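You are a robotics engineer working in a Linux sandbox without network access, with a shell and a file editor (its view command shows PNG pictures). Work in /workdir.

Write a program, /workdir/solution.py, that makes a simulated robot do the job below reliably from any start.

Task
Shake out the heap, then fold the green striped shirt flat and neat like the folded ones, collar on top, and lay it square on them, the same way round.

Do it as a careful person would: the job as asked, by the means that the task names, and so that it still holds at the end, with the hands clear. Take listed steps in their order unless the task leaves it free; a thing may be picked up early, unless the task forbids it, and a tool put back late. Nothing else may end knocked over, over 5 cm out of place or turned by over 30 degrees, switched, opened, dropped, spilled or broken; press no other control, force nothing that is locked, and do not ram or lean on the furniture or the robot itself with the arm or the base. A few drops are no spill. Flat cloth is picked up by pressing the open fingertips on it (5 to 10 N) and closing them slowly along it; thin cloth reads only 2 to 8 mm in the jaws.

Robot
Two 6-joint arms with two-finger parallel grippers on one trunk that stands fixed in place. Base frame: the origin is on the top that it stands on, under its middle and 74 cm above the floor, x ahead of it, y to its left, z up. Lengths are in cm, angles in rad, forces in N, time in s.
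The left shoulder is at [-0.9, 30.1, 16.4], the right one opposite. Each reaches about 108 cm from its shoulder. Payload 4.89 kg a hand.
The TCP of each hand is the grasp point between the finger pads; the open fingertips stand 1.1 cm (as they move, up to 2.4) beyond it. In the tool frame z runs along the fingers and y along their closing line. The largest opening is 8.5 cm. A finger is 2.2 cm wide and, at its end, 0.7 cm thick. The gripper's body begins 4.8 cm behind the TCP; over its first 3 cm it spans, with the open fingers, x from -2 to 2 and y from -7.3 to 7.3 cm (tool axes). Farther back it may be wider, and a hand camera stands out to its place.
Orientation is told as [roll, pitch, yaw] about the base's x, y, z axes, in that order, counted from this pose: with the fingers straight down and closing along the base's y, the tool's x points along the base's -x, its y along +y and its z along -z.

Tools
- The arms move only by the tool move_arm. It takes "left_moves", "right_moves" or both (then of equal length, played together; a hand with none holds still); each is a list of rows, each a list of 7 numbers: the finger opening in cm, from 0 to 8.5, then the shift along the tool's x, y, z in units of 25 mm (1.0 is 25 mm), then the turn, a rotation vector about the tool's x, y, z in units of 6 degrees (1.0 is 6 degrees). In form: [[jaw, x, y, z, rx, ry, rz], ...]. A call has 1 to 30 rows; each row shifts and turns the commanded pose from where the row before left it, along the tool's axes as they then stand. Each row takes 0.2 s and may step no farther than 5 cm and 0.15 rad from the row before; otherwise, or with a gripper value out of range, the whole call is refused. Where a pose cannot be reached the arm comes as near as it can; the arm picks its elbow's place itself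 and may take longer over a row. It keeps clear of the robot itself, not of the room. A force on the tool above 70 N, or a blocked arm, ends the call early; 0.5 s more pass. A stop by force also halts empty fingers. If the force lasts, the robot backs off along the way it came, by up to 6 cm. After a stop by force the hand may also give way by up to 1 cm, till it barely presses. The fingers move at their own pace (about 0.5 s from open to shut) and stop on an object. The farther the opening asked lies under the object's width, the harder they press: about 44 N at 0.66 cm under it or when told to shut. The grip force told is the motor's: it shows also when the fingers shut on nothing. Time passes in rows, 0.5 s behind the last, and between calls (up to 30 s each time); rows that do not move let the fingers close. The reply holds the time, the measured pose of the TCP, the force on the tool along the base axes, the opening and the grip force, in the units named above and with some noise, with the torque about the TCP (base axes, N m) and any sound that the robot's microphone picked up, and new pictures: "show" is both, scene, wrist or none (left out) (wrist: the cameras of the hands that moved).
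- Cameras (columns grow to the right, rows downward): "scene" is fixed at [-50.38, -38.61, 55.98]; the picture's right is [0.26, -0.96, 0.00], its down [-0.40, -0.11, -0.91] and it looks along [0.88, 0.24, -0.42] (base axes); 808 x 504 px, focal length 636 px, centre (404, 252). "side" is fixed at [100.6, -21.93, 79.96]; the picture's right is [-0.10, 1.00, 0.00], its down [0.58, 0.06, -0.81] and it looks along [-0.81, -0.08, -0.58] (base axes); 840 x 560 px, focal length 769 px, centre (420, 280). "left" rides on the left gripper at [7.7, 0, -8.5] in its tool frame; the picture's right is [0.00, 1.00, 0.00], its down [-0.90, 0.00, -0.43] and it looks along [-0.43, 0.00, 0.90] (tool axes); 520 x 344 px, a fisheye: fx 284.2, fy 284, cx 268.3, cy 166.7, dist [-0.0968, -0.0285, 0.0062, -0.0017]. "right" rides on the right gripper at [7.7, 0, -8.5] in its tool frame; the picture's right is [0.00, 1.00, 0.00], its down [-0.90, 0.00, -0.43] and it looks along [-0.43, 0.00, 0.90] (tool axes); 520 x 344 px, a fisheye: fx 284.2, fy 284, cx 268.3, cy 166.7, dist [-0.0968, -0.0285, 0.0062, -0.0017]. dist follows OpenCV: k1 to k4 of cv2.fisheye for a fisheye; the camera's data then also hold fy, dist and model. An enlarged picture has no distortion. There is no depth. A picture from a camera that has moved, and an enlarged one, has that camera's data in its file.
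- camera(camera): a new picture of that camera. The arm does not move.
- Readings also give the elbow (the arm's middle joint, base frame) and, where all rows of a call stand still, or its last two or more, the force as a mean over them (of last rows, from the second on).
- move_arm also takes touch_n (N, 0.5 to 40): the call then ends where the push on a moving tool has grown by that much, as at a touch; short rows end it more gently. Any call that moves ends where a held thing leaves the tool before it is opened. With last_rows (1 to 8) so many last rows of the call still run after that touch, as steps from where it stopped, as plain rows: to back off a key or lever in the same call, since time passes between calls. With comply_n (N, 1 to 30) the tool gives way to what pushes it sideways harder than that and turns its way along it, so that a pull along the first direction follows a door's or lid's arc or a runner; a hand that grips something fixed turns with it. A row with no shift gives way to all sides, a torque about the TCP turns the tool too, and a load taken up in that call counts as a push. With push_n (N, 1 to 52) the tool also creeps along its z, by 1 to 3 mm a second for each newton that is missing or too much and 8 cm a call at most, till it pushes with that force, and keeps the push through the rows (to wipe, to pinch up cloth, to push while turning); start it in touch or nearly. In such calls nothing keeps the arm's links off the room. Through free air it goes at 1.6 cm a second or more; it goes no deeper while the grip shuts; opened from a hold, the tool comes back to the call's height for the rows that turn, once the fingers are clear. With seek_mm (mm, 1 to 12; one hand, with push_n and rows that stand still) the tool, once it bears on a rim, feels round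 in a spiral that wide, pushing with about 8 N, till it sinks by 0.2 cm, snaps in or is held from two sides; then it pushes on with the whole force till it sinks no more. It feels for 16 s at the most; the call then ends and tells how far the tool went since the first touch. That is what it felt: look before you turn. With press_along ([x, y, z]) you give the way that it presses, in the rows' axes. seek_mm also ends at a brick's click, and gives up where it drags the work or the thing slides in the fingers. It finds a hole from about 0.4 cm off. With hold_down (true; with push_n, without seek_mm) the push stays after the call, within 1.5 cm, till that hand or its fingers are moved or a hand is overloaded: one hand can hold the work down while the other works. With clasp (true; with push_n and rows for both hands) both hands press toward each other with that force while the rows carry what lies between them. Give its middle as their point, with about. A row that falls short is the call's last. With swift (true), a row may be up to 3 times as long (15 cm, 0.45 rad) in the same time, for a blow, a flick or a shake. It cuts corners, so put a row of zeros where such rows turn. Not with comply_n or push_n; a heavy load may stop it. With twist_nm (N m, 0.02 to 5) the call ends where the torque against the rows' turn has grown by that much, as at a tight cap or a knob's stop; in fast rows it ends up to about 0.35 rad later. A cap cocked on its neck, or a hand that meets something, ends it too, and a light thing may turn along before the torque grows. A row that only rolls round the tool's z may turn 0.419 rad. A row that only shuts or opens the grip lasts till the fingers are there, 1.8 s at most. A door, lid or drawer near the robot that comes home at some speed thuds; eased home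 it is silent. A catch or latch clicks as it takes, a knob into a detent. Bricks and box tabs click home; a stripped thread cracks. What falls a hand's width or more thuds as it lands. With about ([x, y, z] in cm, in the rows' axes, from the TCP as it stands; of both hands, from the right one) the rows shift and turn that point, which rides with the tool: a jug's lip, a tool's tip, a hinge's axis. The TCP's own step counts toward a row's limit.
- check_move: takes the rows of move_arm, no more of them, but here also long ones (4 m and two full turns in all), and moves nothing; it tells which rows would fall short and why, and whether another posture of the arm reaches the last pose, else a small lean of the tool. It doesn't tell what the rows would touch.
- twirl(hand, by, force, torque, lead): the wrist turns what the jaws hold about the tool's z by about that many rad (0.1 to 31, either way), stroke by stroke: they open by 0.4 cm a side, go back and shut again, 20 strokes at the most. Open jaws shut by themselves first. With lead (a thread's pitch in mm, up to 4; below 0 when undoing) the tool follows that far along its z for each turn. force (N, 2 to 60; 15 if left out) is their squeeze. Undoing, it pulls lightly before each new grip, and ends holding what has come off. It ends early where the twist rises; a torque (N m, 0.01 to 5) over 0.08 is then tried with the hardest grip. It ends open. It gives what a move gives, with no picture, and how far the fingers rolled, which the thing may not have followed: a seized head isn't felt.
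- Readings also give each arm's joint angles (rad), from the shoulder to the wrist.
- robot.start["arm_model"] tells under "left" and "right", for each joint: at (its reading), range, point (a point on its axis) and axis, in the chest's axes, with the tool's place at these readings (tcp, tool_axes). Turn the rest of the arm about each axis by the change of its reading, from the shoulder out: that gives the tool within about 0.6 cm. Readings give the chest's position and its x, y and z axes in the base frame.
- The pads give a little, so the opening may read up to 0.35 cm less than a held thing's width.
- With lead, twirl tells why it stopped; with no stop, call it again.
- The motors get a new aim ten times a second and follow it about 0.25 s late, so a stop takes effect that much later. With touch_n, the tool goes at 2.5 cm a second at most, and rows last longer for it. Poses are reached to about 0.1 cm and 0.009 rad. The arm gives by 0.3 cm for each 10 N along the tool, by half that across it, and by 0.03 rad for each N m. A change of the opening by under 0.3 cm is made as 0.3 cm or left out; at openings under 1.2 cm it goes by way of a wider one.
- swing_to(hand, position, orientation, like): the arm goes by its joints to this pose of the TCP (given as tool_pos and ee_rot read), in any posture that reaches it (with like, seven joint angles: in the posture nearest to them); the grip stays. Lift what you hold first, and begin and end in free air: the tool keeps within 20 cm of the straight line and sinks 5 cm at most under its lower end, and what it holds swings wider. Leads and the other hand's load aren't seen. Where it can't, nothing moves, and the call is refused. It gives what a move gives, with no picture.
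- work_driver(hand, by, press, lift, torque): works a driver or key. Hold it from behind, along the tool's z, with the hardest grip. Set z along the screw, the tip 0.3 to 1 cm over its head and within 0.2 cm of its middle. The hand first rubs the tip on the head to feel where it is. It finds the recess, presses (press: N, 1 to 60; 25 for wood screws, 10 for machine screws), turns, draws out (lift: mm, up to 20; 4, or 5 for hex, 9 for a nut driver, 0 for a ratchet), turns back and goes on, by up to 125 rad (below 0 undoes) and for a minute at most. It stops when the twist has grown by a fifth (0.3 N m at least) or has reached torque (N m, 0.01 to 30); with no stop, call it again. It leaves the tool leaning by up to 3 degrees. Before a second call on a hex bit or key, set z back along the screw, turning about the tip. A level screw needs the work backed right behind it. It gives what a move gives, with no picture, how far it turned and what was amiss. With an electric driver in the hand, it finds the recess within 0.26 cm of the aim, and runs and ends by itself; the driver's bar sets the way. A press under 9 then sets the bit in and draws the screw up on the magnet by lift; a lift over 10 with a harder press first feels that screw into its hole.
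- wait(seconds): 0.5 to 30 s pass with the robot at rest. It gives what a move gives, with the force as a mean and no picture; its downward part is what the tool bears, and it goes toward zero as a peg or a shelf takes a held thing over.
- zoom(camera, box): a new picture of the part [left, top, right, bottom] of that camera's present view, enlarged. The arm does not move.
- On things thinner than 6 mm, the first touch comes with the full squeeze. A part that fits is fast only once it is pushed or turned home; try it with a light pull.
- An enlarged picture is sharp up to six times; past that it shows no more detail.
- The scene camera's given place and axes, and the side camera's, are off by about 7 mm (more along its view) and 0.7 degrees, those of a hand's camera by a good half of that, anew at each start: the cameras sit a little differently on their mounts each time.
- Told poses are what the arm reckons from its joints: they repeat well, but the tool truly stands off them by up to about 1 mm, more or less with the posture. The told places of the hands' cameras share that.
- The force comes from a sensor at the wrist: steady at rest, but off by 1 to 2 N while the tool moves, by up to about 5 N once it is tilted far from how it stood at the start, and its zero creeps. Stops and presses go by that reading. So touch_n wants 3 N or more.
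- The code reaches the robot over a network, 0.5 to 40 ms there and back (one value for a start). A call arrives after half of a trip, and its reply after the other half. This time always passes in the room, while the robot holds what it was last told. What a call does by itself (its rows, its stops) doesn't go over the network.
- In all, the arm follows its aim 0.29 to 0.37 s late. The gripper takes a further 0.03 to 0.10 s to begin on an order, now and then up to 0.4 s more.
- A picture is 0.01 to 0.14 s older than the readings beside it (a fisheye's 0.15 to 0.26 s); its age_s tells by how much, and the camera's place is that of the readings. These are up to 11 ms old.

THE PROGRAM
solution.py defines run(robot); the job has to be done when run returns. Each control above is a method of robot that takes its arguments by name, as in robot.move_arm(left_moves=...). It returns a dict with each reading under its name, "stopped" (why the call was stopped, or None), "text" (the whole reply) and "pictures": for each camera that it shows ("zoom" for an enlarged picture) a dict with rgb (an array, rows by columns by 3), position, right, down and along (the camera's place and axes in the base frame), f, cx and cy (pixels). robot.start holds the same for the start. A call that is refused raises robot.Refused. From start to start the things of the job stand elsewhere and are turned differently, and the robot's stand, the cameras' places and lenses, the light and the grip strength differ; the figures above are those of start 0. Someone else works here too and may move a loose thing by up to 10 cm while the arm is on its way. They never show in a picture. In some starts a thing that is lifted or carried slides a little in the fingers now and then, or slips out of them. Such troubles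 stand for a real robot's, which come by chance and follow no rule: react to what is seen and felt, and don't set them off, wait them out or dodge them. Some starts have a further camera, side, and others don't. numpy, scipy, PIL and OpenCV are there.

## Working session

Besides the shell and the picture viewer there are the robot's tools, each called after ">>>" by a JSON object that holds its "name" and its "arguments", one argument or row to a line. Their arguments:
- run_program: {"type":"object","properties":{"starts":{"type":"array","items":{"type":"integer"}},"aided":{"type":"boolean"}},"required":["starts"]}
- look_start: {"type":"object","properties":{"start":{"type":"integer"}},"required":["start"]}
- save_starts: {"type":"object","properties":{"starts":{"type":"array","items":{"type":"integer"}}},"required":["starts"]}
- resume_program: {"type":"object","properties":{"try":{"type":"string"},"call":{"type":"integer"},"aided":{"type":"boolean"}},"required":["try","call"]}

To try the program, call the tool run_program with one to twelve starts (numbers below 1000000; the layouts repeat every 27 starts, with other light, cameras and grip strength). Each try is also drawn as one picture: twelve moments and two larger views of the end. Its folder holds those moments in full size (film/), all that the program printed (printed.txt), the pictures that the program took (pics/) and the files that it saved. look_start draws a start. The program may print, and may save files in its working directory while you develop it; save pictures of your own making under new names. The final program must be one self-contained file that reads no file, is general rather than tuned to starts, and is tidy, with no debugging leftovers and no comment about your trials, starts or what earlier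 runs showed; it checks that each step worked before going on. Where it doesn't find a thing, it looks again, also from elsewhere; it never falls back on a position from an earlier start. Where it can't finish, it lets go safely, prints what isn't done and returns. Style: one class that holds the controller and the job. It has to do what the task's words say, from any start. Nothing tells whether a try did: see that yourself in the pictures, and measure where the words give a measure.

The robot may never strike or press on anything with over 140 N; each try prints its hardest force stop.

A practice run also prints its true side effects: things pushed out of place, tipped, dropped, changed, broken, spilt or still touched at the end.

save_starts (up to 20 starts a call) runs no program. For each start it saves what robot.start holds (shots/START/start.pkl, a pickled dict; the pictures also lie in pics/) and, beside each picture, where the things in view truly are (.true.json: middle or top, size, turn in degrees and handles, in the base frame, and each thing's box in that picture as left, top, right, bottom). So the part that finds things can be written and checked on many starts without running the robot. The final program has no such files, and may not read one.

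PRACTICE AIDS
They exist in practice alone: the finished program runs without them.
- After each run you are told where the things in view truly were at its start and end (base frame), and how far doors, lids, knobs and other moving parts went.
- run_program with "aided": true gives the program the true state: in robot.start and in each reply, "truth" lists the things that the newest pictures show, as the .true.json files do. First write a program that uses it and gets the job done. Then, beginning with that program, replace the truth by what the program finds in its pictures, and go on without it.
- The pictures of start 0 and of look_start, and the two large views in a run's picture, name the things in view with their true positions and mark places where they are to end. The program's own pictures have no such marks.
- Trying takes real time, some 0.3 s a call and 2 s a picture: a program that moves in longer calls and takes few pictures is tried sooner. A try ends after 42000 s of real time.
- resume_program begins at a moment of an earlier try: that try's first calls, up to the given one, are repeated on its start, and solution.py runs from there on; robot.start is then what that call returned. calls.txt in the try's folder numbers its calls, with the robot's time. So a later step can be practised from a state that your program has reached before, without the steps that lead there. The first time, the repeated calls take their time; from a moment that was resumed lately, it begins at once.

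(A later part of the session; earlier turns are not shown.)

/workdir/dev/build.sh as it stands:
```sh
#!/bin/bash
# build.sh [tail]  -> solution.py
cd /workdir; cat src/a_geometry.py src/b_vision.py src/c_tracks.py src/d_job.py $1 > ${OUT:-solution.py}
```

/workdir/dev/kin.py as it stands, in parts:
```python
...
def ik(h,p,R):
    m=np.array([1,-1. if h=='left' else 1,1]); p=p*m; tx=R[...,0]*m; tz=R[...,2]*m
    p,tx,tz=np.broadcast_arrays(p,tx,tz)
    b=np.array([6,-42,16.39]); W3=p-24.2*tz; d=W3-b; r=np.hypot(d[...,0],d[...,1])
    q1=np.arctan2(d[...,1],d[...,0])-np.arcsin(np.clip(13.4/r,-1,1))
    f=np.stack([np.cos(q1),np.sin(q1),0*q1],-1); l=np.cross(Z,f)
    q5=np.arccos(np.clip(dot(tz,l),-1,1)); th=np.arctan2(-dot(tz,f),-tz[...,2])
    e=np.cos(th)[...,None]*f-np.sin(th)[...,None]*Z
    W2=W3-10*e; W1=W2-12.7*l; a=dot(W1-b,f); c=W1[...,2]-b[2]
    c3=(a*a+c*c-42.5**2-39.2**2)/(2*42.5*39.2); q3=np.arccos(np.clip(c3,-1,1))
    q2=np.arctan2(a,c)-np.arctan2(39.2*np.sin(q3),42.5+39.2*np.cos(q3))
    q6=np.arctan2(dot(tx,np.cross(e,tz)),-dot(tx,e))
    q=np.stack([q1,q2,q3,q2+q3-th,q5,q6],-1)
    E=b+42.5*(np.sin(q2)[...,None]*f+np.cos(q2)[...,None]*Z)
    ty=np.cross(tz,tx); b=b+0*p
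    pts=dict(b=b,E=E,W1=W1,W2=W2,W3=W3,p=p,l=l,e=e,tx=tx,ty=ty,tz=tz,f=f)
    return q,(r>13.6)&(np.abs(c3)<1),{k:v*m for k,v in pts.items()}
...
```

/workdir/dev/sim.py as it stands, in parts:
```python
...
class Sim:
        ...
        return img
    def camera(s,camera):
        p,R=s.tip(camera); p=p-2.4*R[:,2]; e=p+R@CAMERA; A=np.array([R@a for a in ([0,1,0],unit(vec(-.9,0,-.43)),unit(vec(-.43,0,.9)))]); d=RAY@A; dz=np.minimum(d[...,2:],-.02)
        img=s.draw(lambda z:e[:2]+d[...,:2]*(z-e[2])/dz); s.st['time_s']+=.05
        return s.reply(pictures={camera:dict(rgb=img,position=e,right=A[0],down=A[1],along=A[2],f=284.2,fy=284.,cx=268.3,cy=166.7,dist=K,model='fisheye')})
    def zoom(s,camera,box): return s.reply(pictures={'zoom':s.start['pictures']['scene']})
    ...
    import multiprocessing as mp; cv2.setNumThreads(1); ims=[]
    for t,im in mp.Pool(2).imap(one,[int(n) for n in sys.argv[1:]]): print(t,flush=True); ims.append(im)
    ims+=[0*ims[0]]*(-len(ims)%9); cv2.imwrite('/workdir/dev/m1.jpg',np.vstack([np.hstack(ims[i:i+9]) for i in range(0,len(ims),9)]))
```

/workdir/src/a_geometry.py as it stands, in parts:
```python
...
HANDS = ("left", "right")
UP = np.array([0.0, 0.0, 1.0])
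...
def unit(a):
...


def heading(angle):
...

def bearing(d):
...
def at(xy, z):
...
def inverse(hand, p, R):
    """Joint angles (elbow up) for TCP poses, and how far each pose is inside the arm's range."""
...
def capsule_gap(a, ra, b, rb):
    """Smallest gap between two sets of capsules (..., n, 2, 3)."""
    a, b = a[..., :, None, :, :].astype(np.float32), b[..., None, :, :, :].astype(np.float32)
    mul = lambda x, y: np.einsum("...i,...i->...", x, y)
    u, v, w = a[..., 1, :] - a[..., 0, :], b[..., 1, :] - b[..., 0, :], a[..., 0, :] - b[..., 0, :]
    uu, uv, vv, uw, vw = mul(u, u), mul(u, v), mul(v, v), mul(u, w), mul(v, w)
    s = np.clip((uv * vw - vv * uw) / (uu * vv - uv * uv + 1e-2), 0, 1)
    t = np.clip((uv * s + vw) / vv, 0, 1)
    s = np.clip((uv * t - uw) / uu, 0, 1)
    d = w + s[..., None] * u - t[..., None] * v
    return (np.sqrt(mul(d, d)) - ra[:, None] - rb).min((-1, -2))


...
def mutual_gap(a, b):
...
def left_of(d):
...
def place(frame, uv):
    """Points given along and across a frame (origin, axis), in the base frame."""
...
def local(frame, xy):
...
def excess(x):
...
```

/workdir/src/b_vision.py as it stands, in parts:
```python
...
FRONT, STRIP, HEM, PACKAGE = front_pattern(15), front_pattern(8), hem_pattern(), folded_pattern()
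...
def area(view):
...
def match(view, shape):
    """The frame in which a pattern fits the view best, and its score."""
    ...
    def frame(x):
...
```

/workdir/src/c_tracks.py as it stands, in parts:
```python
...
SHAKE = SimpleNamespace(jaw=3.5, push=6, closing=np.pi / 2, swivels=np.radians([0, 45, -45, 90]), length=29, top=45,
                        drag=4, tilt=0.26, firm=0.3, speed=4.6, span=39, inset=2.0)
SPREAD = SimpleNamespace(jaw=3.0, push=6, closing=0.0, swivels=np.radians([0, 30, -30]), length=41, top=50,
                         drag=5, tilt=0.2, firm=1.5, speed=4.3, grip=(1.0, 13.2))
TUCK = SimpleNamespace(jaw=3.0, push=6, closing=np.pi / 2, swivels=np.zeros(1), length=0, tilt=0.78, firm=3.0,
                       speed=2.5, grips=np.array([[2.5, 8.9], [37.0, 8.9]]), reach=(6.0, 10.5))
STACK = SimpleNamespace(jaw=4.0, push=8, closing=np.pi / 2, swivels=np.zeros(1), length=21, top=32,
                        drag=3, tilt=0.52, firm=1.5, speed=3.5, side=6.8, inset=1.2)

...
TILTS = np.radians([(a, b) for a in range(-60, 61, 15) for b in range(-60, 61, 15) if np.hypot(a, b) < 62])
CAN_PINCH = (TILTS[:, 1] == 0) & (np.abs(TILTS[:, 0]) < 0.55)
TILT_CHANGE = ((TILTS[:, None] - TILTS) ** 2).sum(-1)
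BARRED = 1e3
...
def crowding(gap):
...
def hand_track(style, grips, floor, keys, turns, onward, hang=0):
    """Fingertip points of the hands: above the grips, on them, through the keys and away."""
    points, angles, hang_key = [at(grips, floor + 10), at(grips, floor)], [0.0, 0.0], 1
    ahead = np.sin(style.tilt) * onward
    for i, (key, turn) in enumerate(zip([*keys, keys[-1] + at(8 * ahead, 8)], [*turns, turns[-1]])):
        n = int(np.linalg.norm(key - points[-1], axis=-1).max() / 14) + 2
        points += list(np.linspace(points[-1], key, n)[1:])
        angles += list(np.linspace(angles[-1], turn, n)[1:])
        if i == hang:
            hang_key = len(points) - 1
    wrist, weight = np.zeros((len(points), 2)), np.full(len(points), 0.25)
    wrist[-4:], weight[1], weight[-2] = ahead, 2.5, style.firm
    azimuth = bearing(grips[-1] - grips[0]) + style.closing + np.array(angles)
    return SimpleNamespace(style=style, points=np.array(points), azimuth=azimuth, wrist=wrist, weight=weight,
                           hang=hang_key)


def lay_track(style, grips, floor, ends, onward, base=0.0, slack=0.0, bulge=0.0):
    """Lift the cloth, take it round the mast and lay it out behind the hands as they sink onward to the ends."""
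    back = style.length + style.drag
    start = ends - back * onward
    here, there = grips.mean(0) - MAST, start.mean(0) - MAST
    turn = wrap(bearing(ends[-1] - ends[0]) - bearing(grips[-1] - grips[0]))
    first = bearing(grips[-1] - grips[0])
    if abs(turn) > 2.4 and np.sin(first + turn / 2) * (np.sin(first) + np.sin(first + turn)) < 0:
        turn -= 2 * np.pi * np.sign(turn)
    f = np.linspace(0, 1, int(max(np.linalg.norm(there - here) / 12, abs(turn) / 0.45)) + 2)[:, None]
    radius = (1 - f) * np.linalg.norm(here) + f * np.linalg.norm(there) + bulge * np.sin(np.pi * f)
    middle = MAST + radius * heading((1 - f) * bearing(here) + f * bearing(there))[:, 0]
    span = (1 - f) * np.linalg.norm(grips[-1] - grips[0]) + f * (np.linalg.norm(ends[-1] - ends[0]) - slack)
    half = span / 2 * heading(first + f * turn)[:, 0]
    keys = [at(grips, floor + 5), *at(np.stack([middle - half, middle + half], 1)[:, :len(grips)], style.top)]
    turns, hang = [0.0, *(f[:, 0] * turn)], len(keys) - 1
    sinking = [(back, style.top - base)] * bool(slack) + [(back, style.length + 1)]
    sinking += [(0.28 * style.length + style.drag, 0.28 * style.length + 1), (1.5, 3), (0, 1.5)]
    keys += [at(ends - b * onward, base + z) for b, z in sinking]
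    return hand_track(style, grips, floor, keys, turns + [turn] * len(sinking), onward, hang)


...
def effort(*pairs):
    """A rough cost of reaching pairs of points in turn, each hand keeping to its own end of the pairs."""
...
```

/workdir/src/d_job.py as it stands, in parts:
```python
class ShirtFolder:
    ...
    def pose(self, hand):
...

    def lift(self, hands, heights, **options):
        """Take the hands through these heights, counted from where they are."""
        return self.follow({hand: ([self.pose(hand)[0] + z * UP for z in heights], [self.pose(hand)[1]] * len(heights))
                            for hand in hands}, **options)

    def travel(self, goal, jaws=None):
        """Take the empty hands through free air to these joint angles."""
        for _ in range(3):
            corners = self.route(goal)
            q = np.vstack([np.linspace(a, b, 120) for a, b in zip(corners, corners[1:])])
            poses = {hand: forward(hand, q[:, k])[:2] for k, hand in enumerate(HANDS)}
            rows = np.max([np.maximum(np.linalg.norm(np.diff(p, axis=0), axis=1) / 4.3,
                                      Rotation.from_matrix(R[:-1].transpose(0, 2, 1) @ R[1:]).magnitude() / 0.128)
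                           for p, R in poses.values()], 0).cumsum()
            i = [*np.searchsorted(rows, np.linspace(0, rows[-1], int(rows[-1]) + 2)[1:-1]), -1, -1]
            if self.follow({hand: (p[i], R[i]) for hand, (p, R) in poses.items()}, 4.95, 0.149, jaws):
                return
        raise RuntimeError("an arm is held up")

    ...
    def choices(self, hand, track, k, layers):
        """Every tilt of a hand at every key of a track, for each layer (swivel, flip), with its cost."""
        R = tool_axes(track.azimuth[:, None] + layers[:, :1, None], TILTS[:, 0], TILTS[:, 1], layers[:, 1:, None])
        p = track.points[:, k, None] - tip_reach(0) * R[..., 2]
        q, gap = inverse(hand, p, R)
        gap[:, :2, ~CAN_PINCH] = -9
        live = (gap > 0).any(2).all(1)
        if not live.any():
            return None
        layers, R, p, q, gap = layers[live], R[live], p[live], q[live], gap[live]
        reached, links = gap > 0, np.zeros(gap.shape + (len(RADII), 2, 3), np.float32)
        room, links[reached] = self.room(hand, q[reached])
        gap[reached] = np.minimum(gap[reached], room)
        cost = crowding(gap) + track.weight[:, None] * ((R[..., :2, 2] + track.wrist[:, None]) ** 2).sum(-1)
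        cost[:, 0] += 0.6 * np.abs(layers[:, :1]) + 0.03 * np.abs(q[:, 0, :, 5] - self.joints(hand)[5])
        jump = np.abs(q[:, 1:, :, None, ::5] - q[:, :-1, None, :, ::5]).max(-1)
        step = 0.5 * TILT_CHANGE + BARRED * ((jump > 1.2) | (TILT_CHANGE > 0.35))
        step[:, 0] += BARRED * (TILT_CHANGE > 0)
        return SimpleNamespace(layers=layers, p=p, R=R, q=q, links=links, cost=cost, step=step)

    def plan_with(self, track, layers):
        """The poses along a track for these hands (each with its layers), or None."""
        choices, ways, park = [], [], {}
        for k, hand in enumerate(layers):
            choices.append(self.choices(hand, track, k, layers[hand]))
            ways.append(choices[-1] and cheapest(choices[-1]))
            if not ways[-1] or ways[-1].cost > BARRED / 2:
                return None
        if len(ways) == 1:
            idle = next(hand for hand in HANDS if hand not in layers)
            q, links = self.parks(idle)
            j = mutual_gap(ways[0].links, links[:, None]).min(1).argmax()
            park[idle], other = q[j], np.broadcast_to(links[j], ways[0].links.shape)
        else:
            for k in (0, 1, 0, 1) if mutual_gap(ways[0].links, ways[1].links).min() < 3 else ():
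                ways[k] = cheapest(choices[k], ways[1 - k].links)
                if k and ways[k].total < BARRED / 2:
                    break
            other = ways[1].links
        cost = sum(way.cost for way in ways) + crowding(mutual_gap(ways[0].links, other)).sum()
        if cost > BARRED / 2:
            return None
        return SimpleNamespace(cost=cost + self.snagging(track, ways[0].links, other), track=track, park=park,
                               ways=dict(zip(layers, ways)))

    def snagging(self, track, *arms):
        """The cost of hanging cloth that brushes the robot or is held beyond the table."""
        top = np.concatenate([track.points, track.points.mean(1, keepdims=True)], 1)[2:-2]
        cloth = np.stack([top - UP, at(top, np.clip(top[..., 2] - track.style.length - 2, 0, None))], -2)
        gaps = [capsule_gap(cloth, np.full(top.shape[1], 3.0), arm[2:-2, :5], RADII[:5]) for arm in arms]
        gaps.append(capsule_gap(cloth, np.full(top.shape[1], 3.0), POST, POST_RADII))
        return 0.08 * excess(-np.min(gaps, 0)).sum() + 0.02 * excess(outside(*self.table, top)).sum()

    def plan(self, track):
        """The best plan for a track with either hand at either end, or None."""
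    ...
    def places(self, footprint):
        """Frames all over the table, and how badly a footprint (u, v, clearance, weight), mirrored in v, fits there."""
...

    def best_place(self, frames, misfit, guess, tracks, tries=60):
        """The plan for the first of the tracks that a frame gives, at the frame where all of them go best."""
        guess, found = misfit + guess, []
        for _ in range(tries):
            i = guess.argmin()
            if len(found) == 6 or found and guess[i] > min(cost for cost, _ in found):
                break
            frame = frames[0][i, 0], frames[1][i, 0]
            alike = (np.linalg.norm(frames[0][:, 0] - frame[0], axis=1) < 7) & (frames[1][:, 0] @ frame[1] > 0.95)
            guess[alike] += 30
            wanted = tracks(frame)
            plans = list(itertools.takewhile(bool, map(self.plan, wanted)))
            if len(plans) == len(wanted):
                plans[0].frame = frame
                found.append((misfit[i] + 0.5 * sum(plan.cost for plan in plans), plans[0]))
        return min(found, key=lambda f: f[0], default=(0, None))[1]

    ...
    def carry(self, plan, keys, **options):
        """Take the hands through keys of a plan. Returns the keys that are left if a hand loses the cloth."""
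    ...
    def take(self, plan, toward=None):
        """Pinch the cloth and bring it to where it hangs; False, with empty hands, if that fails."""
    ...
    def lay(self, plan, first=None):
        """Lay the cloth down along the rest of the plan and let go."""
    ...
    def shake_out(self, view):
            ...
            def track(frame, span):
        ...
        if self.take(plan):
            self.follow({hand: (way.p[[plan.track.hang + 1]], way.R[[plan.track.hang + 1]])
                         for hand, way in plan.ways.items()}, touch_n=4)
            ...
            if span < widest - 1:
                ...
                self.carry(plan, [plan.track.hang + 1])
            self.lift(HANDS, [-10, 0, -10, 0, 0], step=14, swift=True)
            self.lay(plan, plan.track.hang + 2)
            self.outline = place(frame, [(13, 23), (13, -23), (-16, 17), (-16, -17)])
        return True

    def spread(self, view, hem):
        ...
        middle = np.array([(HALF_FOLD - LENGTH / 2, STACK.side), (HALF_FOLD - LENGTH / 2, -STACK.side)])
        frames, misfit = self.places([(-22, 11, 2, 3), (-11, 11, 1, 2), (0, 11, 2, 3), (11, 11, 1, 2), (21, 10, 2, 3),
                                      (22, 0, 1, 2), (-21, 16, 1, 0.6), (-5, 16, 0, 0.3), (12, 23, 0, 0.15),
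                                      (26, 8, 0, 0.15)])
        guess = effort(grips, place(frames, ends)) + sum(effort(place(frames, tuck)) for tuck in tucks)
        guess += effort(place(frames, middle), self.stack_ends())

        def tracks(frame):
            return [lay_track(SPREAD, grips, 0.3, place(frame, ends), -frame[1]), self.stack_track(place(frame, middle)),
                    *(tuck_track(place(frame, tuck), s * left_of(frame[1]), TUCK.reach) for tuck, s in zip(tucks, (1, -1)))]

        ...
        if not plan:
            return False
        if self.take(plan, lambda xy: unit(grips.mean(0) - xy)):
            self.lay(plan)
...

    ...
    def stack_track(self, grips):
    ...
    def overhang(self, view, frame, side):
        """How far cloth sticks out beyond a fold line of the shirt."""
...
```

```bash
cd /workdir; python - <<'E'
import re
s=open('src/a_geometry.py').read()
s=s.replace("(uv * s + vw) / vv, 0, 1)","(uv * s + vw) / (vv + 1e-6), 0, 1)").replace("(uv * t - uw) / uu, 0, 1)","(uv * t - uw) / (uu + 1e-6), 0, 1)")
open('src/a_geometry.py','w').write(s)
s=open('src/c_tracks.py').read()
s=s.replace("keys[-1] + at(8 * ahead, 8)]","keys[-1] + 8 * UP]")
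s=s.replace("CAN_PINCH = (TILTS[:, 1] == 0) & (np.abs(TILTS[:, 0]) < 0.55)\n","CAN_PINCH = (TILTS[:, 1] == 0) & (np.abs(TILTS[:, 0]) < 0.8)\nPINCH_COST = 16 * TILTS[:, 0] ** 4\n")
s=s.replace("swivels=np.zeros(1), length=0","swivels=np.radians([0, 20, -20]), length=0").replace("swivels=np.zeros(1), length=21","swivels=np.radians([0, 20, -20]), length=21").replace("side=6.8","side=7.2")
s=s.replace("sinking = [(back, style.top - base)] * bool(slack) + [(back, style.length + 1)]","sinking = [(back, style.top), (back, style.top - SHAKE.stroke)] * bool(slack) + [(back, style.length + 1)]")
s=s.replace("span=39, inset=2.0","span=39, inset=2.0, stroke=11")
open('src/c_tracks.py','w').write(s)
s=open('src/d_job.py').read()
s=s.replace("cost[:, 0] += 0.6 * np.abs(layers[:, :1]) + 0.03","cost[:, 0] += PINCH_COST + 2.5 * np.abs(layers[:, :1]) + 0.03")
s=s.replace('''        cost = sum(way.cost for way in ways) + crowding(mutual_gap(ways[0].links, other)).sum()
        if cost > BARRED / 2:
            return None
''','''        cost = sum(way.cost for way in ways) + crowding(mutual_gap(ways[0].links, other)).sum()
        if cost > BARRED / 2:
            return None
        gaps, links = zip(*(self.halfway(hand, way) for hand, way in zip(layers, ways)))
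        worst = min(np.min(gaps), mutual_gap(links[0], other[1:] if park else links[1]).min())
        if worst < -1.5:
            return None
        cost += 4 * excess(-worst)
''')
s=s.replace('''    def snagging(self''','''    def halfway(self, hand, way):
        """The arm's room and links midway between the keys."""
        u, _, v = np.linalg.svd(way.R[1:] + way.R[:-1])
        q, gap = inverse(hand, (way.p[1:] + way.p[:-1]) / 2, u @ v)
        room, links = self.room(hand, q)
        return np.minimum(gap + 1, room), links

    def snagging(self''')
a=s.index("        frames, misfit = self.places([(-22, 11"); b=s.index("        guess = effort(grips, place(frames, ends))")
s=s[:a]+'''        body = [(u, *rest) for u in np.linspace(-21, 21, 7) for rest in ((3.5, 1, 1), (10, 1.5, 1.2), (15.5, 0.5, 0.25))]
        frames, misfit = self.places(body + [(-21, 14, 1, 0.6), (12, 23, 0, 0.15), (26, 8, 0, 0.15)])
'''+s[b:]
s=s.replace("return [lay_track(SPREAD, grips, 0.3, place(frame, ends), -frame[1]), self.stack_track(place(frame, middle)),","return [lay_track(SPREAD, grips, 0.3, place(frame, ends), -frame[1]), self.stack_track(place(frame, middle)),")
s=s.replace("tracks, tries=60","tracks, tries=150").replace("guess[alike] += 30","guess[alike] += 4\n            guess[i] = np.inf")
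s=s.replace('''            self.lift(HANDS, [-10, 0, -10, 0, 0], step=14, swift=True)
            self.lay(plan, plan.track.hang + 2)''','''            self.carry(plan, plan.track.hang + np.array([2, 1, 2, 1, 1]), step=14, turn=0.42, swift=True)
            self.lay(plan, plan.track.hang + 2)''')
a=s.index("    def lift(self"); b=s.index("    def travel(self")
s=s[:a]+s[b:]
open('src/d_job.py','w').write(s)
E
OMP_NUM_THREADS=1 timeout 570 python dev/sim.py 0 7 18 20 27 34 45 47 1 9 5 12 19 21 24 48 49 52
```

```text
0 t=115 cpu=17  half- [23  2] 30 | flat+ [ 17 -10] -135 | tuck | tuck | pack [ 0.1 -0. ] face 1
7 t=119 cpu=15 (-0.5, 16, "('left', 'fing', 'plate')") half- [23 -1] 15 | flat+ [47 35] -180 | tuck | tuck | pack [0.2 0. ] face 1
18 t=129 cpu=12 (-29.9, 46, "('left', 'joint')") half- [ 32 -10] -45 | flat+ [26 -7] -120 | tuck | tuck | pack [0.1 0. ] face 1
20 t=132 cpu=10 (-29.5, 45, "('left', 'joint')") half+ [29 -4] 150 | flat+ [29 -7] -135 | tuck | tuck | pack [0.4 0. ] face 1
27 t=126 cpu=10  half+ [23  2] 30 | flat+ [41 38] 0 | tuck | tuck | pack [ 0.2 -0. ] face 1
34 t=220 cpu=25 (-0.5, 16, "('left', 'fing', 'plate')") half+ [23 -1] 15 | flat+ [44 38] 15 | tuck | tuck | tuck | tuck | tuck | tuck
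45 t=131 cpu=10 (-29.9, 48, "('left', 'joint')") half+ [ 32 -10] -45 | flat+ [26 -7] -120 | tuck | tuck | pack [0.1 0. ] face 1
47 t=132 cpu=8 (-29.4, 45, "('left', 'joint')") half- [29 -4] 150 | flat+ [26 -7] -120 | tuck | tuck | pack [0.2 0. ] face 1
1 t=117 cpu=7  half+ [ 32 -10] 135 | flat+ [ 38 -10] 150 | tuck | tuck | pack [0.2 0. ] face 1
9 t=114 cpu=8  half+ [ 32 -16] -135 | flat+ [32 -7] -135 | tuck | tuck | pack [ 0.1 -0. ] face 1
5 t=116 cpu=13  half- [ 29 -13] 0 | flat+ [ 29 -15] -90 | tuck | tuck | pack [ 0.3 -0. ] face 1
12 t=112 cpu=8  half+ [ 20 -25] -135 | flat+ [ 29 -16] -90 | tuck | tuck | pack [ 0.2 -0. ] face 1
19 t=122 cpu=17  half- [ 23 -13] -15 | flat+ [ 21 -23] 135 | tuck | tuck | pack [ 0.2 -0. ] face 1
21 t=122 cpu=16 (-0.8, 14, "('left', 'fing', 'plate')") half+ [ 23 -16] -105 | flat+ [ 20 -22] 135 | tuck | tuck | pack [ 0.2 -0. ] face 1
24 t=114 cpu=12  half+ [14 -7] 165 | flat+ [ 20 -22] 135 | tuck | tuck | pack [ 0.2 -0. ] face 1
48 t=120 cpu=16 (-0.8, 14, "('right', 'fing', 'plate')") half- [ 23 -16] -105 | flat+ [ 20 -22] 135 | tuck | tuck | pack [ 0.2 -0. ] face 1
49 t=111 cpu=7  half- [ 32 -19] -135 | flat+ [ 41 -16] 90 | tuck | tuck | pack [ 0.1 -0. ] face 1
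52 t=110 cpu=8  half- [ 32 -10] 135 | flat+ [ 41 -16] -60 | tuck | tuck | pack [ 0.2 -0. ] face 1
```

View /workdir/dev/m1.jpg

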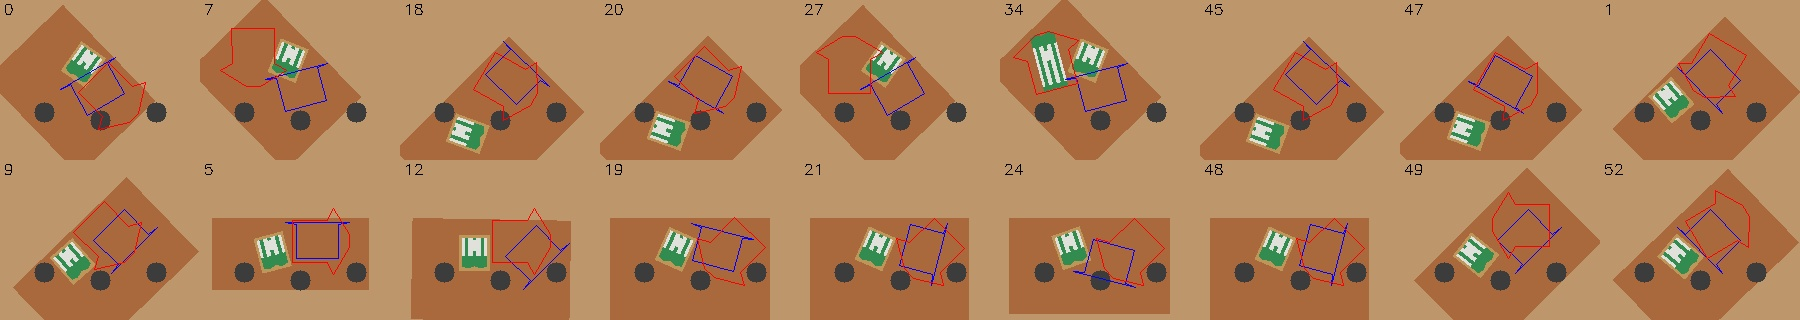

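```bash
cd /workdir; sed -i 's/q1=np.arctan2(d\[...,1\],d\[...,0\])-np.arcsin(np.clip(13.4\/r,-1,1))/q1=(np.arctan2(d[...,1],d[...,0])-np.arcsin(np.clip(13.4\/r,-1,1))+np.pi)%(2*np.pi)-np.pi/' dev/kin.py
for n in $(seq 0 29); do [ -f shots/$n/pics/000_side.png ] && echo -n "$n "; done; echo
cat > dev/log_tail.py <<'E'


import os, pickle, time, traceback
START = int(os.getcwd().split('start')[-1].split('_')[0])


class Dev(ShirtFolder):
    t0, shots, label = time.time(), 0, 'survey'

    def note(s, tag, full=False):
        l = s.state
        t = next((t for t in l.get('truth') or [] if t['name'].startswith('green')), None)
        hands = [f"{h[0]}:{np.round(s.pose(h)[0], 1)} w={l[h + '_width']} g={l[h + '_grasp_force']:.0f} F={np.round(l[h + '_contact_force']).astype(int)}" for h in HANDS] if full else []
        with open('log.txt', 'a') as f:
            print(f"[{tag}] t={l['time_s']:.0f} r={time.time() - s.t0:.0f}", *hands, f"| own {t['own_corners']} neck {t['neck']} open {t['lies_open']} top {t['top_z']}" if t else '', file=f)

    def follow(s, *a, **k):
        ok = super().follow(*a, **k)
        if not ok: s.note('SHORT ' + str(s.state['stopped'])[:110] + ' ' + str(s.state.get('text'))[-0:0], True)
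        return ok

    def picture(s, hand):
        p = super().picture(hand)
        if s.pile is not None:
            r = s.robot.zoom(camera=hand, box=[268 - 165, 0, 268 + 165, 330]); s.state['truth'] = r.get('truth')
            s.shots += 1; pickle.dump({**r['pictures']['zoom'], 'fish': p, 'pile': s.pile, 'table': s.table, 'spot': s.spot}, open(f'{s.shots:02d}_{s.label}.pkl', 'wb')); s.note('look ' + s.label)
        return p

    def look(s, points, z=0.0):
        s.spot = (points.min(0) + points.max(0)) / 2
        return super().look(points, z)

    def snap(s):
        r = s.robot.camera(camera='side' if 'side' in s.robot.start['pictures'] else 'scene'); s.state['truth'] = r.get('truth')

    def pinch(s, plan, toward=None):
        s.label = next(k for k, v in globals().items() if v is plan.track.style).lower()
        s.note(f"{s.label} cost {plan.cost:.1f} " + ' '.join(f"{h} sw{np.degrees(w.layer[0]):.0f} " + '/'.join(str(np.degrees(np.arcsin(-w.R[i][:2, 2] @ np.array([left_of(d), d]).T)).round().astype(int)) for i in (1, -2) for d in [heading(plan.track.azimuth[i])]) for h, w in plan.ways.items()))
        ok = super().pinch(plan, toward); s.note(f'shut {ok}', True); return ok

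    def send(s, rows, **k):
        super().send(rows, **k)
        if k.get('push_n') or k.get('touch_n'): s.note('push' if k.get('push_n') else 'stretch', True)

    def lay(s, plan, first=None):
        if s.label != 'tuck': s.snap(); s.note('hang', True)
        super().lay(plan, first); s.snap(); s.note('free')

    def let_go(s, plan, key=-1):
        s.note('laid', True); super().let_go(plan, key)

    def find_pile(s, shirt=None):
        old, s.label = s.label, 'pile'; super().find_pile(shirt); s.label = old
        s.note(f'pile {s.pile[0].round(1)} {np.degrees(bearing(s.pile[1])):.1f}')

    def find_shirt(s):
        v = super().find_shirt()
        if s.shakes:
            (f, a), (_, b) = match(v, STRIP), match(v, HEM)
            s.note(f'seen strip {a:.2f} hem {b:.2f} area {area(v):.0f} over {s.overhang(v, f, 1):.1f} {s.overhang(v, f, -1):.1f} u {np.percentile(local(f, v.points)[:, 0], [.2, 99.8]).round(1)}')
        return v


def run(robot):
    for k, v in VARIANTS.get(START, {}).items(): setattr(globals()[k.split('.')[0]], k.split('.')[1], v)
    s = Dev(robot)
    try: s.run()
    except Exception:
        if 'mock' in os.getcwd(): raise
        print(traceback.format_exc()[-500:])
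E
cat > dev/v4.py <<'E'

_b={'TUCK.grips':np.array([[2.5,7.2],[37,8.7]]),'TUCK.reach':(8.,11.)}
_c={'TUCK.grips':np.array([[1.5,8.4],[38,8.5]]),'TUCK.reach':(7.,13.),'TUCK.tilt':.52}
VARIANTS={1:{},
 16:{**_b,'SPREAD.grip':(1.6,13.2),'STACK.jaw':5.,'STACK.push':10,'STACK.drag':5},
 12:{**_c,'SPREAD.grip':(.5,13.2),'SPREAD.jaw':3.5,'SPREAD.tilt':.5,'STACK.tilt':.78,'STACK.push':10},
 19:{**_b,'STACK.side':7.6},
 2:{'SPREAD.closing':np.pi/2,'SPREAD.grip':(.5,13.6),'SPREAD.tilt':.5,'STACK.jaw':5.,'STACK.side':6.,'STACK.push':10,'STACK.drag':5},
 18:{**_c,'SPREAD.grip':(1.2,11.5),'STACK.jaw':3.5}}
E
python - <<'E'
s=open('/workdir/src/d_job.py').read()
s=s.replace("if self.take(plan, lambda xy: unit(grips.mean(0) - xy)):","if self.take(plan, lambda xy: unit(grips.mean(0) - xy)):")
open('/workdir/src/d_job.py','w').write(s)
E
cat dev/v4.py dev/log_tail.py > /tmp/tail.py; TAIL=/tmp/tail.py TB=400 OMP_NUM_THREADS=1 python dev/sim.py 1 16 12 19 2 18; cut -c1-150 /tmp/mock_start19/log.txt | grep -E "cost|seen"; dev/build.sh /tmp/tail.py
```

```text
0 1 2 3 4 5 6 7 8 9 10 11 12 13 14 15 16 17 18 19 20 21 22 23 24 25 26 27 28 29 Traceback (most recent call last):
  File "/workdir/dev/sim.py", line 3, in <module>
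    exec(''.join(open(f'/workdir/src/{n}.py').read() for n in ('a_geometry','b_vision','c_tracks','d_job'))+(open(os.environ['TAIL']).read() if 'TAIL' in os.environ else ''))
    ~~~~^^^^^^^^^^^^^^^^^^^^^^^^^^^^^^^^^^^^^^^^^^^^^^^^^^^^^^^^^^^^^^^^^^^^^^^^^^^^^^^^^^^^^^^^^^^^^^^^^^^^^^^^^^^^^^^^^^^^^^^^^^^^^^^^^^^^^^^^^^^^^^^^^^^^^^^^^^^^^^^^^^^^^^
  File "<string>", line 1021, in <module>
ValueError: invalid literal for int() with base 10: '/workdir'
cut: /tmp/mock_start19/log.txt: No such file or directory
```

```bash
cd /workdir; sed -i "/^START = /d; s/VARIANTS.get(START, {})/VARIANTS.get(int(os.getcwd().split('start')[-1].split('_')[0]), {})/" dev/log_tail.py
sed -i "s/mp.Pool(2).imap/mp.Pool(2,maxtasksperchild=1).imap/" dev/sim.py
cat dev/v4.py dev/log_tail.py > /tmp/tail.py; TAIL=/tmp/tail.py TB=400 OMP_NUM_THREADS=1 python dev/sim.py 1 16 12 19 2 18; cut -c1-150 /tmp/mock_start19/log.txt | grep -E "cost|seen"; dev/build.sh /tmp/tail.py; wc -l src/*
```

```text
1 t=23 cpu=2  e=p+R@CAMERA; A=np.array([R@a for a in ([0,1,0],unit(vec(-.9,0,-.43)),unit(vec(-.43,0,.9)))]); d=RAY@A; dz=np.minimum(d[...,2:],-.02)
        ~~~~~^^^^^^^^
  File "/workdir/dev/sim.py", line 21, in tip
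    R=Rotation.from_euler('xyz',s.st[h+'_ee_rot']).as_matrix()@TOOL_DOWN; return np.array(s.st[h+'_tool_pos'])+2.4*R[:,2],R
                                ~~~~^^^^^^^^^^^^^
KeyError: 'side_ee_rot'

16 t=20 cpu=3  e=p+R@CAMERA; A=np.array([R@a for a in ([0,1,0],unit(vec(-.9,0,-.43)),unit(vec(-.43,0,.9)))]); d=RAY@A; dz=np.minimum(d[...,2:],-.02)
        ~~~~~^^^^^^^^
  File "/workdir/dev/sim.py", line 21, in tip
    R=Rotation.from_euler('xyz',s.st[h+'_ee_rot']).as_matrix()@TOOL_DOWN; return np.array(s.st[h+'_tool_pos'])+2.4*R[:,2],R
                                ~~~~^^^^^^^^^^^^^
KeyError: 'side_ee_rot'

12 t=20 cpu=3  e=p+R@CAMERA; A=np.array([R@a for a in ([0,1,0],unit(vec(-.9,0,-.43)),unit(vec(-.43,0,.9)))]); d=RAY@A; dz=np.minimum(d[...,2:],-.02)
        ~~~~~^^^^^^^^
  File "/workdir/dev/sim.py", line 21, in tip
    R=Rotation.from_euler('xyz',s.st[h+'_ee_rot']).as_matrix()@TOOL_DOWN; return np.array(s.st[h+'_tool_pos'])+2.4*R[:,2],R
                                ~~~~^^^^^^^^^^^^^
KeyError: 'side_ee_rot'

19 t=20 cpu=5  e=p+R@CAMERA; A=np.array([R@a for a in ([0,1,0],unit(vec(-.9,0,-.43)),unit(vec(-.43,0,.9)))]); d=RAY@A; dz=np.minimum(d[...,2:],-.02)
        ~~~~~^^^^^^^^
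  File "/workdir/dev/sim.py", line 21, in tip
    R=Rotation.from_euler('xyz',s.st[h+'_ee_rot']).as_matrix()@TOOL_DOWN; return np.array(s.st[h+'_tool_pos'])+2.4*R[:,2],R
                                ~~~~^^^^^^^^^^^^^
KeyError: 'side_ee_rot'

2 t=21 cpu=5  e=p+R@CAMERA; A=np.array([R@a for a in ([0,1,0],unit(vec(-.9,0,-.43)),unit(vec(-.43,0,.9)))]); d=RAY@A; dz=np.minimum(d[...,2:],-.02)
        ~~~~~^^^^^^^^
  File "/workdir/dev/sim.py", line 21, in tip
    R=Rotation.from_euler('xyz',s.st[h+'_ee_rot']).as_matrix()@TOOL_DOWN; return np.array(s.st[h+'_tool_pos'])+2.4*R[:,2],R
                                ~~~~^^^^^^^^^^^^^
KeyError: 'side_ee_rot'

18 t=24 cpu=5  e=p+R@CAMERA; A=np.array([R@a for a in ([0,1,0],unit(vec(-.9,0,-.43)),unit(vec(-.43,0,.9)))]); d=RAY@A; dz=np.minimum(d[...,2:],-.02)
        ~~~~~^^^^^^^^
  File "/workdir/dev/sim.py", line 21, in tip
    R=Rotation.from_euler('xyz',s.st[h+'_ee_rot']).as_matrix()@TOOL_DOWN; return np.array(s.st[h+'_tool_pos'])+2.4*R[:,2],R
                                ~~~~^^^^^^^^^^^^^
KeyError: 'side_ee_rot'

[shake cost 6.0 left sw0 [15  0]/[ 0 15] right sw-45 [21 21]/[11 11]] t=5 r=8 
  176 src/a_geometry.py
  185 src/b_vision.py
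  107 src/c_tracks.py
  540 src/d_job.py
 1008 total
```

```bash
cd /workdir; sed -i "s/^    def camera(s,camera):/    def camera(s,camera):\n        if camera not in HANDS: return s.reply()/" dev/sim.py
TAIL=/tmp/tail.py TB=200 OMP_NUM_THREADS=1 python dev/sim.py 1 16 12 19 2 18; for n in 19 18 12; do cut -c1-150 /tmp/mock_start$n/log.txt | grep -E "cost|seen"; done
```

```text
1 t=117 cpu=9  half+ [ 32 -10] 135 | flat+ [ 38 -10] 150 | tuck | tuck | pack [0.2 0. ] face 1
16 t=112 cpu=10  half+ [ 38 -34] -165 | flat+ [ 41 -16] -135 | tuck | tuck | pack [ 0.2 -0. ] face 1
12 t=114 cpu=10  half+ [ 20 -25] -135 | flat+ [ 29 -16] -90 | tuck | tuck | pack [ 0.2 -0. ] face 1
19 t=115 cpu=17  half- [ 23 -13] -15 | flat+ [ 21 -23] 135 | tuck | tuck | pack [ 0.2 -0. ] face 1
2 t=118 cpu=11 (-9.0, 27, "('right', 'reach')") half- [35  5] -135 | flat+ [44 14] -45 | tuck | tuck | pack [0.2 0. ] face 1
18 t=128 cpu=15 (-0.4, 46, "('right', 'w2', 'mast')") half- [ 32 -10] -45 | flat+ [26 -7] -120 | tuck | tuck | pack [0.1 0. ] face 1
[shake cost 6.0 left sw0 [15  0]/[ 0 15] right sw-45 [21 21]/[11 11]] t=5 r=14 
[seen strip 0.24 hem 1.00 area 922 over 10.9 -1.7 u [ 2.8 45.9]] t=28 r=15 
[spread cost 8.0 left sw30 [13 -7]/[13 -7] right sw-30 [-26 -14]/[20 -5]] t=28 r=23 
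[seen strip 0.96 hem 1.00 area 1480 over 14.3 14.3 u [ 0.2 42.1]] t=52 r=24 
[tuck cost 3.4 left sw0 [0 0]/[0 0] right sw0 [-15   0]/[-30  38]] t=52 r=24 
[seen strip 0.96 hem 0.97 area 1126 over -0.2 14.5 u [ 0.2 42.1]] t=72 r=25 
[tuck cost 0.8 left sw0 [0 0]/[  0 -45] right sw0 [15  0]/[  0 -30]] t=72 r=25 
[seen strip 0.96 hem 0.81 area 771 over -0.2 -0.2 u [ 0.2 42.2]] t=90 r=26 
[stack cost 7.1 right sw0 [-30   0]/[ 15 -14] left sw0 [-30   0]/[  0 -30]] t=92 r=26 
[shake cost 3.4 left sw-45 [11 11]/[0 0] right sw0 [0 0]/[15 14]] t=4 r=32 
[seen strip 0.24 hem 1.00 area 919 over 10.9 -1.7 u [ 2.8 45.9]] t=33 r=33 
[spread cost 2.6 left sw0 [0 0]/[15  0] right sw0 [15  0]/[15  0]] t=33 r=37 
[seen strip 0.96 hem 1.00 area 1483 over 14.3 14.2 u [-0.1 41.8]] t=62 r=38 
[tuck cost 0.7 left sw0 [0 0]/[ 0 30] right sw0 [15  0]/[ 0 30]] t=62 r=38 
[seen strip 0.96 hem 0.97 area 1128 over -0.2 14.4 u [ 0.2 42.1]] t=79 r=39 
[tuck cost 0.8 left sw0 [0 0]/[  0 -15] right sw0 [15  0]/[  0 -30]] t=79 r=39 
[seen strip 0.96 hem 0.81 area 773 over -0.2 -0.2 u [ 0.2 42.2]] t=99 r=40 
[stack cost 6.4 right sw0 [15  0]/[ 0 30] left sw0 [0 0]/[-30 -13]] t=102 r=41 
[shake cost 5.2 right sw0 [15  0]/[15  0] left sw0 [-30   0]/[ 0 15]] t=4 r=12 
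[seen strip 0.65 hem 1.00 area 919 over 12.2 12.2 u [ 0.  27.8]] t=30 r=13 
[spread cost 2.1 right sw0 [0 0]/[-30   0] left sw0 [0 0]/[-15   0]] t=30 r=16 
[seen strip 1.00 hem 1.00 area 1485 over 14.3 14.4 u [ 0.3 42. ]] t=54 r=17 
[tuck cost 0.3 left sw0 [0 0]/[ 0 30] right sw0 [0 0]/[ 0 30]] t=54 r=17 
[seen strip 0.99 hem 0.97 area 1129 over -0.1 14.3 u [ 0.3 42. ]] t=70 r=18 
[tuck cost 5.3 left sw0 [0 0]/[  0 -15] right sw-20 [28 10]/[33 -2]] t=70 r=18 
[seen strip 1.00 hem 0.81 area 768 over -0.2 -0.2 u [ 0.2 42.2]] t=88 r=19 
[stack cost 2.4 right sw0 [15  0]/[ 15 -43] left sw0 [0 0]/[  0 -45]] t=90 r=19 
```

>>> {"name": "run_program", "arguments": {
  "starts": [1,16,12,19,2,18],
  "aided": true
}}

```text
start 1: the program ran to its end; ended at 137 s after 72 calls; force stops 0; side effects: none; picture: runs/012_start1/film.png
truly, at the start (base frame, cm): green striped shirt middle [38.2, -15.6, 3.2], its own corners (two of the hem, then the upper outer ends) [[43.4, -9.5, 0.1], [38.9, -15.3, 0.1], [27.6, -12.3, 0.1], [47.6, -16.9, 0.1]], the middle of its top edge [30.8, -20.1, 0.5], 21% lying open
truly, at the end (base frame, cm): green striped shirt middle [15.3, 21.6, 6.1], its own corners (two of the hem, then the upper outer ends) [[13.5, 9.6, 5.5], [2.0, 26.3, 1.7], [5.9, 21.5, 5.7], [13.1, 19.2, 6.4]], the middle of its top edge [6.7, 14.1, 5.1], 32% lying open; folded striped shirt middle [14.3, 20.2, 3.9], turned 131.0 degrees

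start 16: the program ran to its end; ended at 140 s after 74 calls; force stops 0; side effects: none; picture: runs/012_start16/film.png
truly, at the start (base frame, cm): green striped shirt middle [51.1, -28.1, 3.2], its own corners (two of the hem, then the upper outer ends) [[57.2, -22.9, 0.1], [51.8, -27.9, 0.1], [41.2, -23.1, 0.1], [60.1, -30.9, 0.1]], the middle of its top edge [43.0, -31.3, 0.5], 21% lying open; folded striped shirt middle [21.6, 8.5, 3.9], turned 135.0 degrees; folded striped shirt middle [21.5, 9.4, 1.8], turned 132.0 degrees; shirt board middle [21.1, 8.8, 2.3], turned 134.0 degrees
truly, at the end (base frame, cm): green striped shirt middle [23.0, 9.7, 6.6], its own corners (two of the hem, then the upper outer ends) [[20.0, 0.6, 5.9], [16.3, 7.5, 5.9], [17.3, 6.0, 6.0], [19.8, 3.0, 5.4]], the middle of its top edge [14.8, 1.8, 5.1], 28% lying open; folded striped shirt middle [21.6, 8.6, 3.9], turned 135.0 degrees

start 12: the program ran to its end; ended at 261 s after 116 calls; force stops 0; side effects: none; picture: runs/012_start12/film.png
truly, at the start (base frame, cm): green striped shirt middle [22.0, -23.2, 3.2], its own corners (two of the hem, then the upper outer ends) [[29.8, -21.6, 0.1], [22.6, -23.4, 0.1], [15.7, -14.0, 0.1], [28.5, -30.0, 0.1]], the middle of its top edge [13.3, -22.1, 0.5], 21% lying open; folded striped shirt middle [19.4, 18.8, 3.9], turned 89.0 degrees; folded striped shirt middle [19.9, 19.4, 1.8], turned 86.0 degrees; shirt board middle [19.2, 19.3, 2.3], turned 87.0 degrees
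truly, at the end (base frame, cm): green striped shirt middle [27.5, -13.4, 0.8], its own corners (two of the hem, then the upper outer ends) [[42.2, 3.7, 0.5], [18.4, 5.7, 2.8], [21.3, -24.5, 1.1], [30.5, -24.4, 0.5]], the middle of its top edge [29.1, -32.5, 0.2], 62% lying open; folded striped shirt middle [19.4, 18.8, 3.9], turned 89.0 degrees; folded striped shirt middle [19.9, 19.4, 1.8], turned 86.0 degrees; shirt board middle [19.2, 19.3, 2.3], turned 87.0 degrees

start 19: the program ran to its end; ended at 240 s after 110 calls; force stops 0; side effects: none; picture: runs/012_start19/film.png
truly, at the start (base frame, cm): green striped shirt middle [16.9, -24.0, 3.1], its own corners (two of the hem, then the upper outer ends) [[24.7, -24.4, 0.1], [17.4, -24.3, 0.1], [13.1, -13.4, 0.1], [21.3, -32.2, 0.1]], the middle of its top edge [8.7, -20.6, 0.5], 21% lying open; folded striped shirt middle [22.4, 17.8, 3.9], turned 66.0 degrees; folded striped shirt middle [23.2, 18.1, 1.8], turned 63.0 degrees
truly, at the end (base frame, cm): green striped shirt middle [20.5, -19.8, 1.0], its own corners (two of the hem, then the upper outer ends) [[35.1, -37.4, 0.2], [35.2, -35.8, 0.8], [16.3, -7.7, 0.1], [8.1, -13.6, 0.2]], the middle of its top edge [8.1, -5.7, 0.2], 46% lying open; folded striped shirt middle [22.4, 17.8, 3.9], turned 66.0 degrees; folded striped shirt middle [23.2, 18.1, 1.8], turned 63.0 degrees; shirt board middle [22.5, 18.3, 2.3], turned 65.0 degrees

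start 2: the program ran to its end; ended at 232 s after 114 calls; force stops 0; side effects: none; picture: runs/012_start2/film.png
truly, at the start (base frame, cm): green striped shirt middle [21.7, 21.9, 3.2], its own corners (two of the hem, then the upper outer ends) [[14.0, 19.7, 0.1], [21.0, 22.1, 0.1], [28.6, 13.2, 0.1], [14.6, 28.2, 0.1]], the middle of its top edge [30.4, 21.5, 0.5], 21% lying open; folded striped shirt middle [22.4, -19.5, 3.9], turned -100.0 degrees; shirt board middle [22.5, -20.0, 2.3], turned -101.0 degrees; folded striped shirt middle [21.8, -20.0, 1.8], turned -103.0 degrees
truly, at the end (base frame, cm): green striped shirt middle [29.3, 3.6, 0.8], its own corners (two of the hem, then the upper outer ends) [[53.0, 2.4, 0.2], [41.6, -18.0, 0.8], [31.9, 14.0, 1.4], [23.8, 24.2, 0.7]], the middle of its top edge [8.8, 6.2, 0.8], 59% lying open; folded striped shirt middle [22.3, -19.6, 3.9], turned -100.0 degrees; shirt board middle [22.4, -20.1, 2.3], turned -101.0 degrees; folded striped shirt middle [21.7, -20.1, 1.8], turned -103.0 degrees

start 18: the program ran to its end; ended at 161 s after 76 calls; force stops 0; side effects: fs shirt is still touched; picture: runs/012_start18/film.png
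truly, at the start (base frame, cm): green striped shirt middle [20.8, -1.2, 3.2], its own corners (two of the hem, then the upper outer ends) [[27.6, 3.0, 0.1], [21.6, -1.2, 0.1], [11.7, 5.1, 0.1], [29.4, -5.3, 0.1]], the middle of its top edge [12.4, -3.3, 0.5], 21% lying open
truly, at the end (base frame, cm): green striped shirt middle [-9.8, 26.7, 6.6], its own corners (two of the hem, then the upper outer ends) [[-7.4, 18.9, 6.0], [-19.0, 25.8, 6.2], [-13.1, 21.3, 5.0], [-9.2, 22.5, 6.4]], the middle of its top edge [-14.0, 15.4, 5.1], 31% lying open; folded striped shirt middle [-10.4, 24.0, 3.9], turned 155.0 degrees
```

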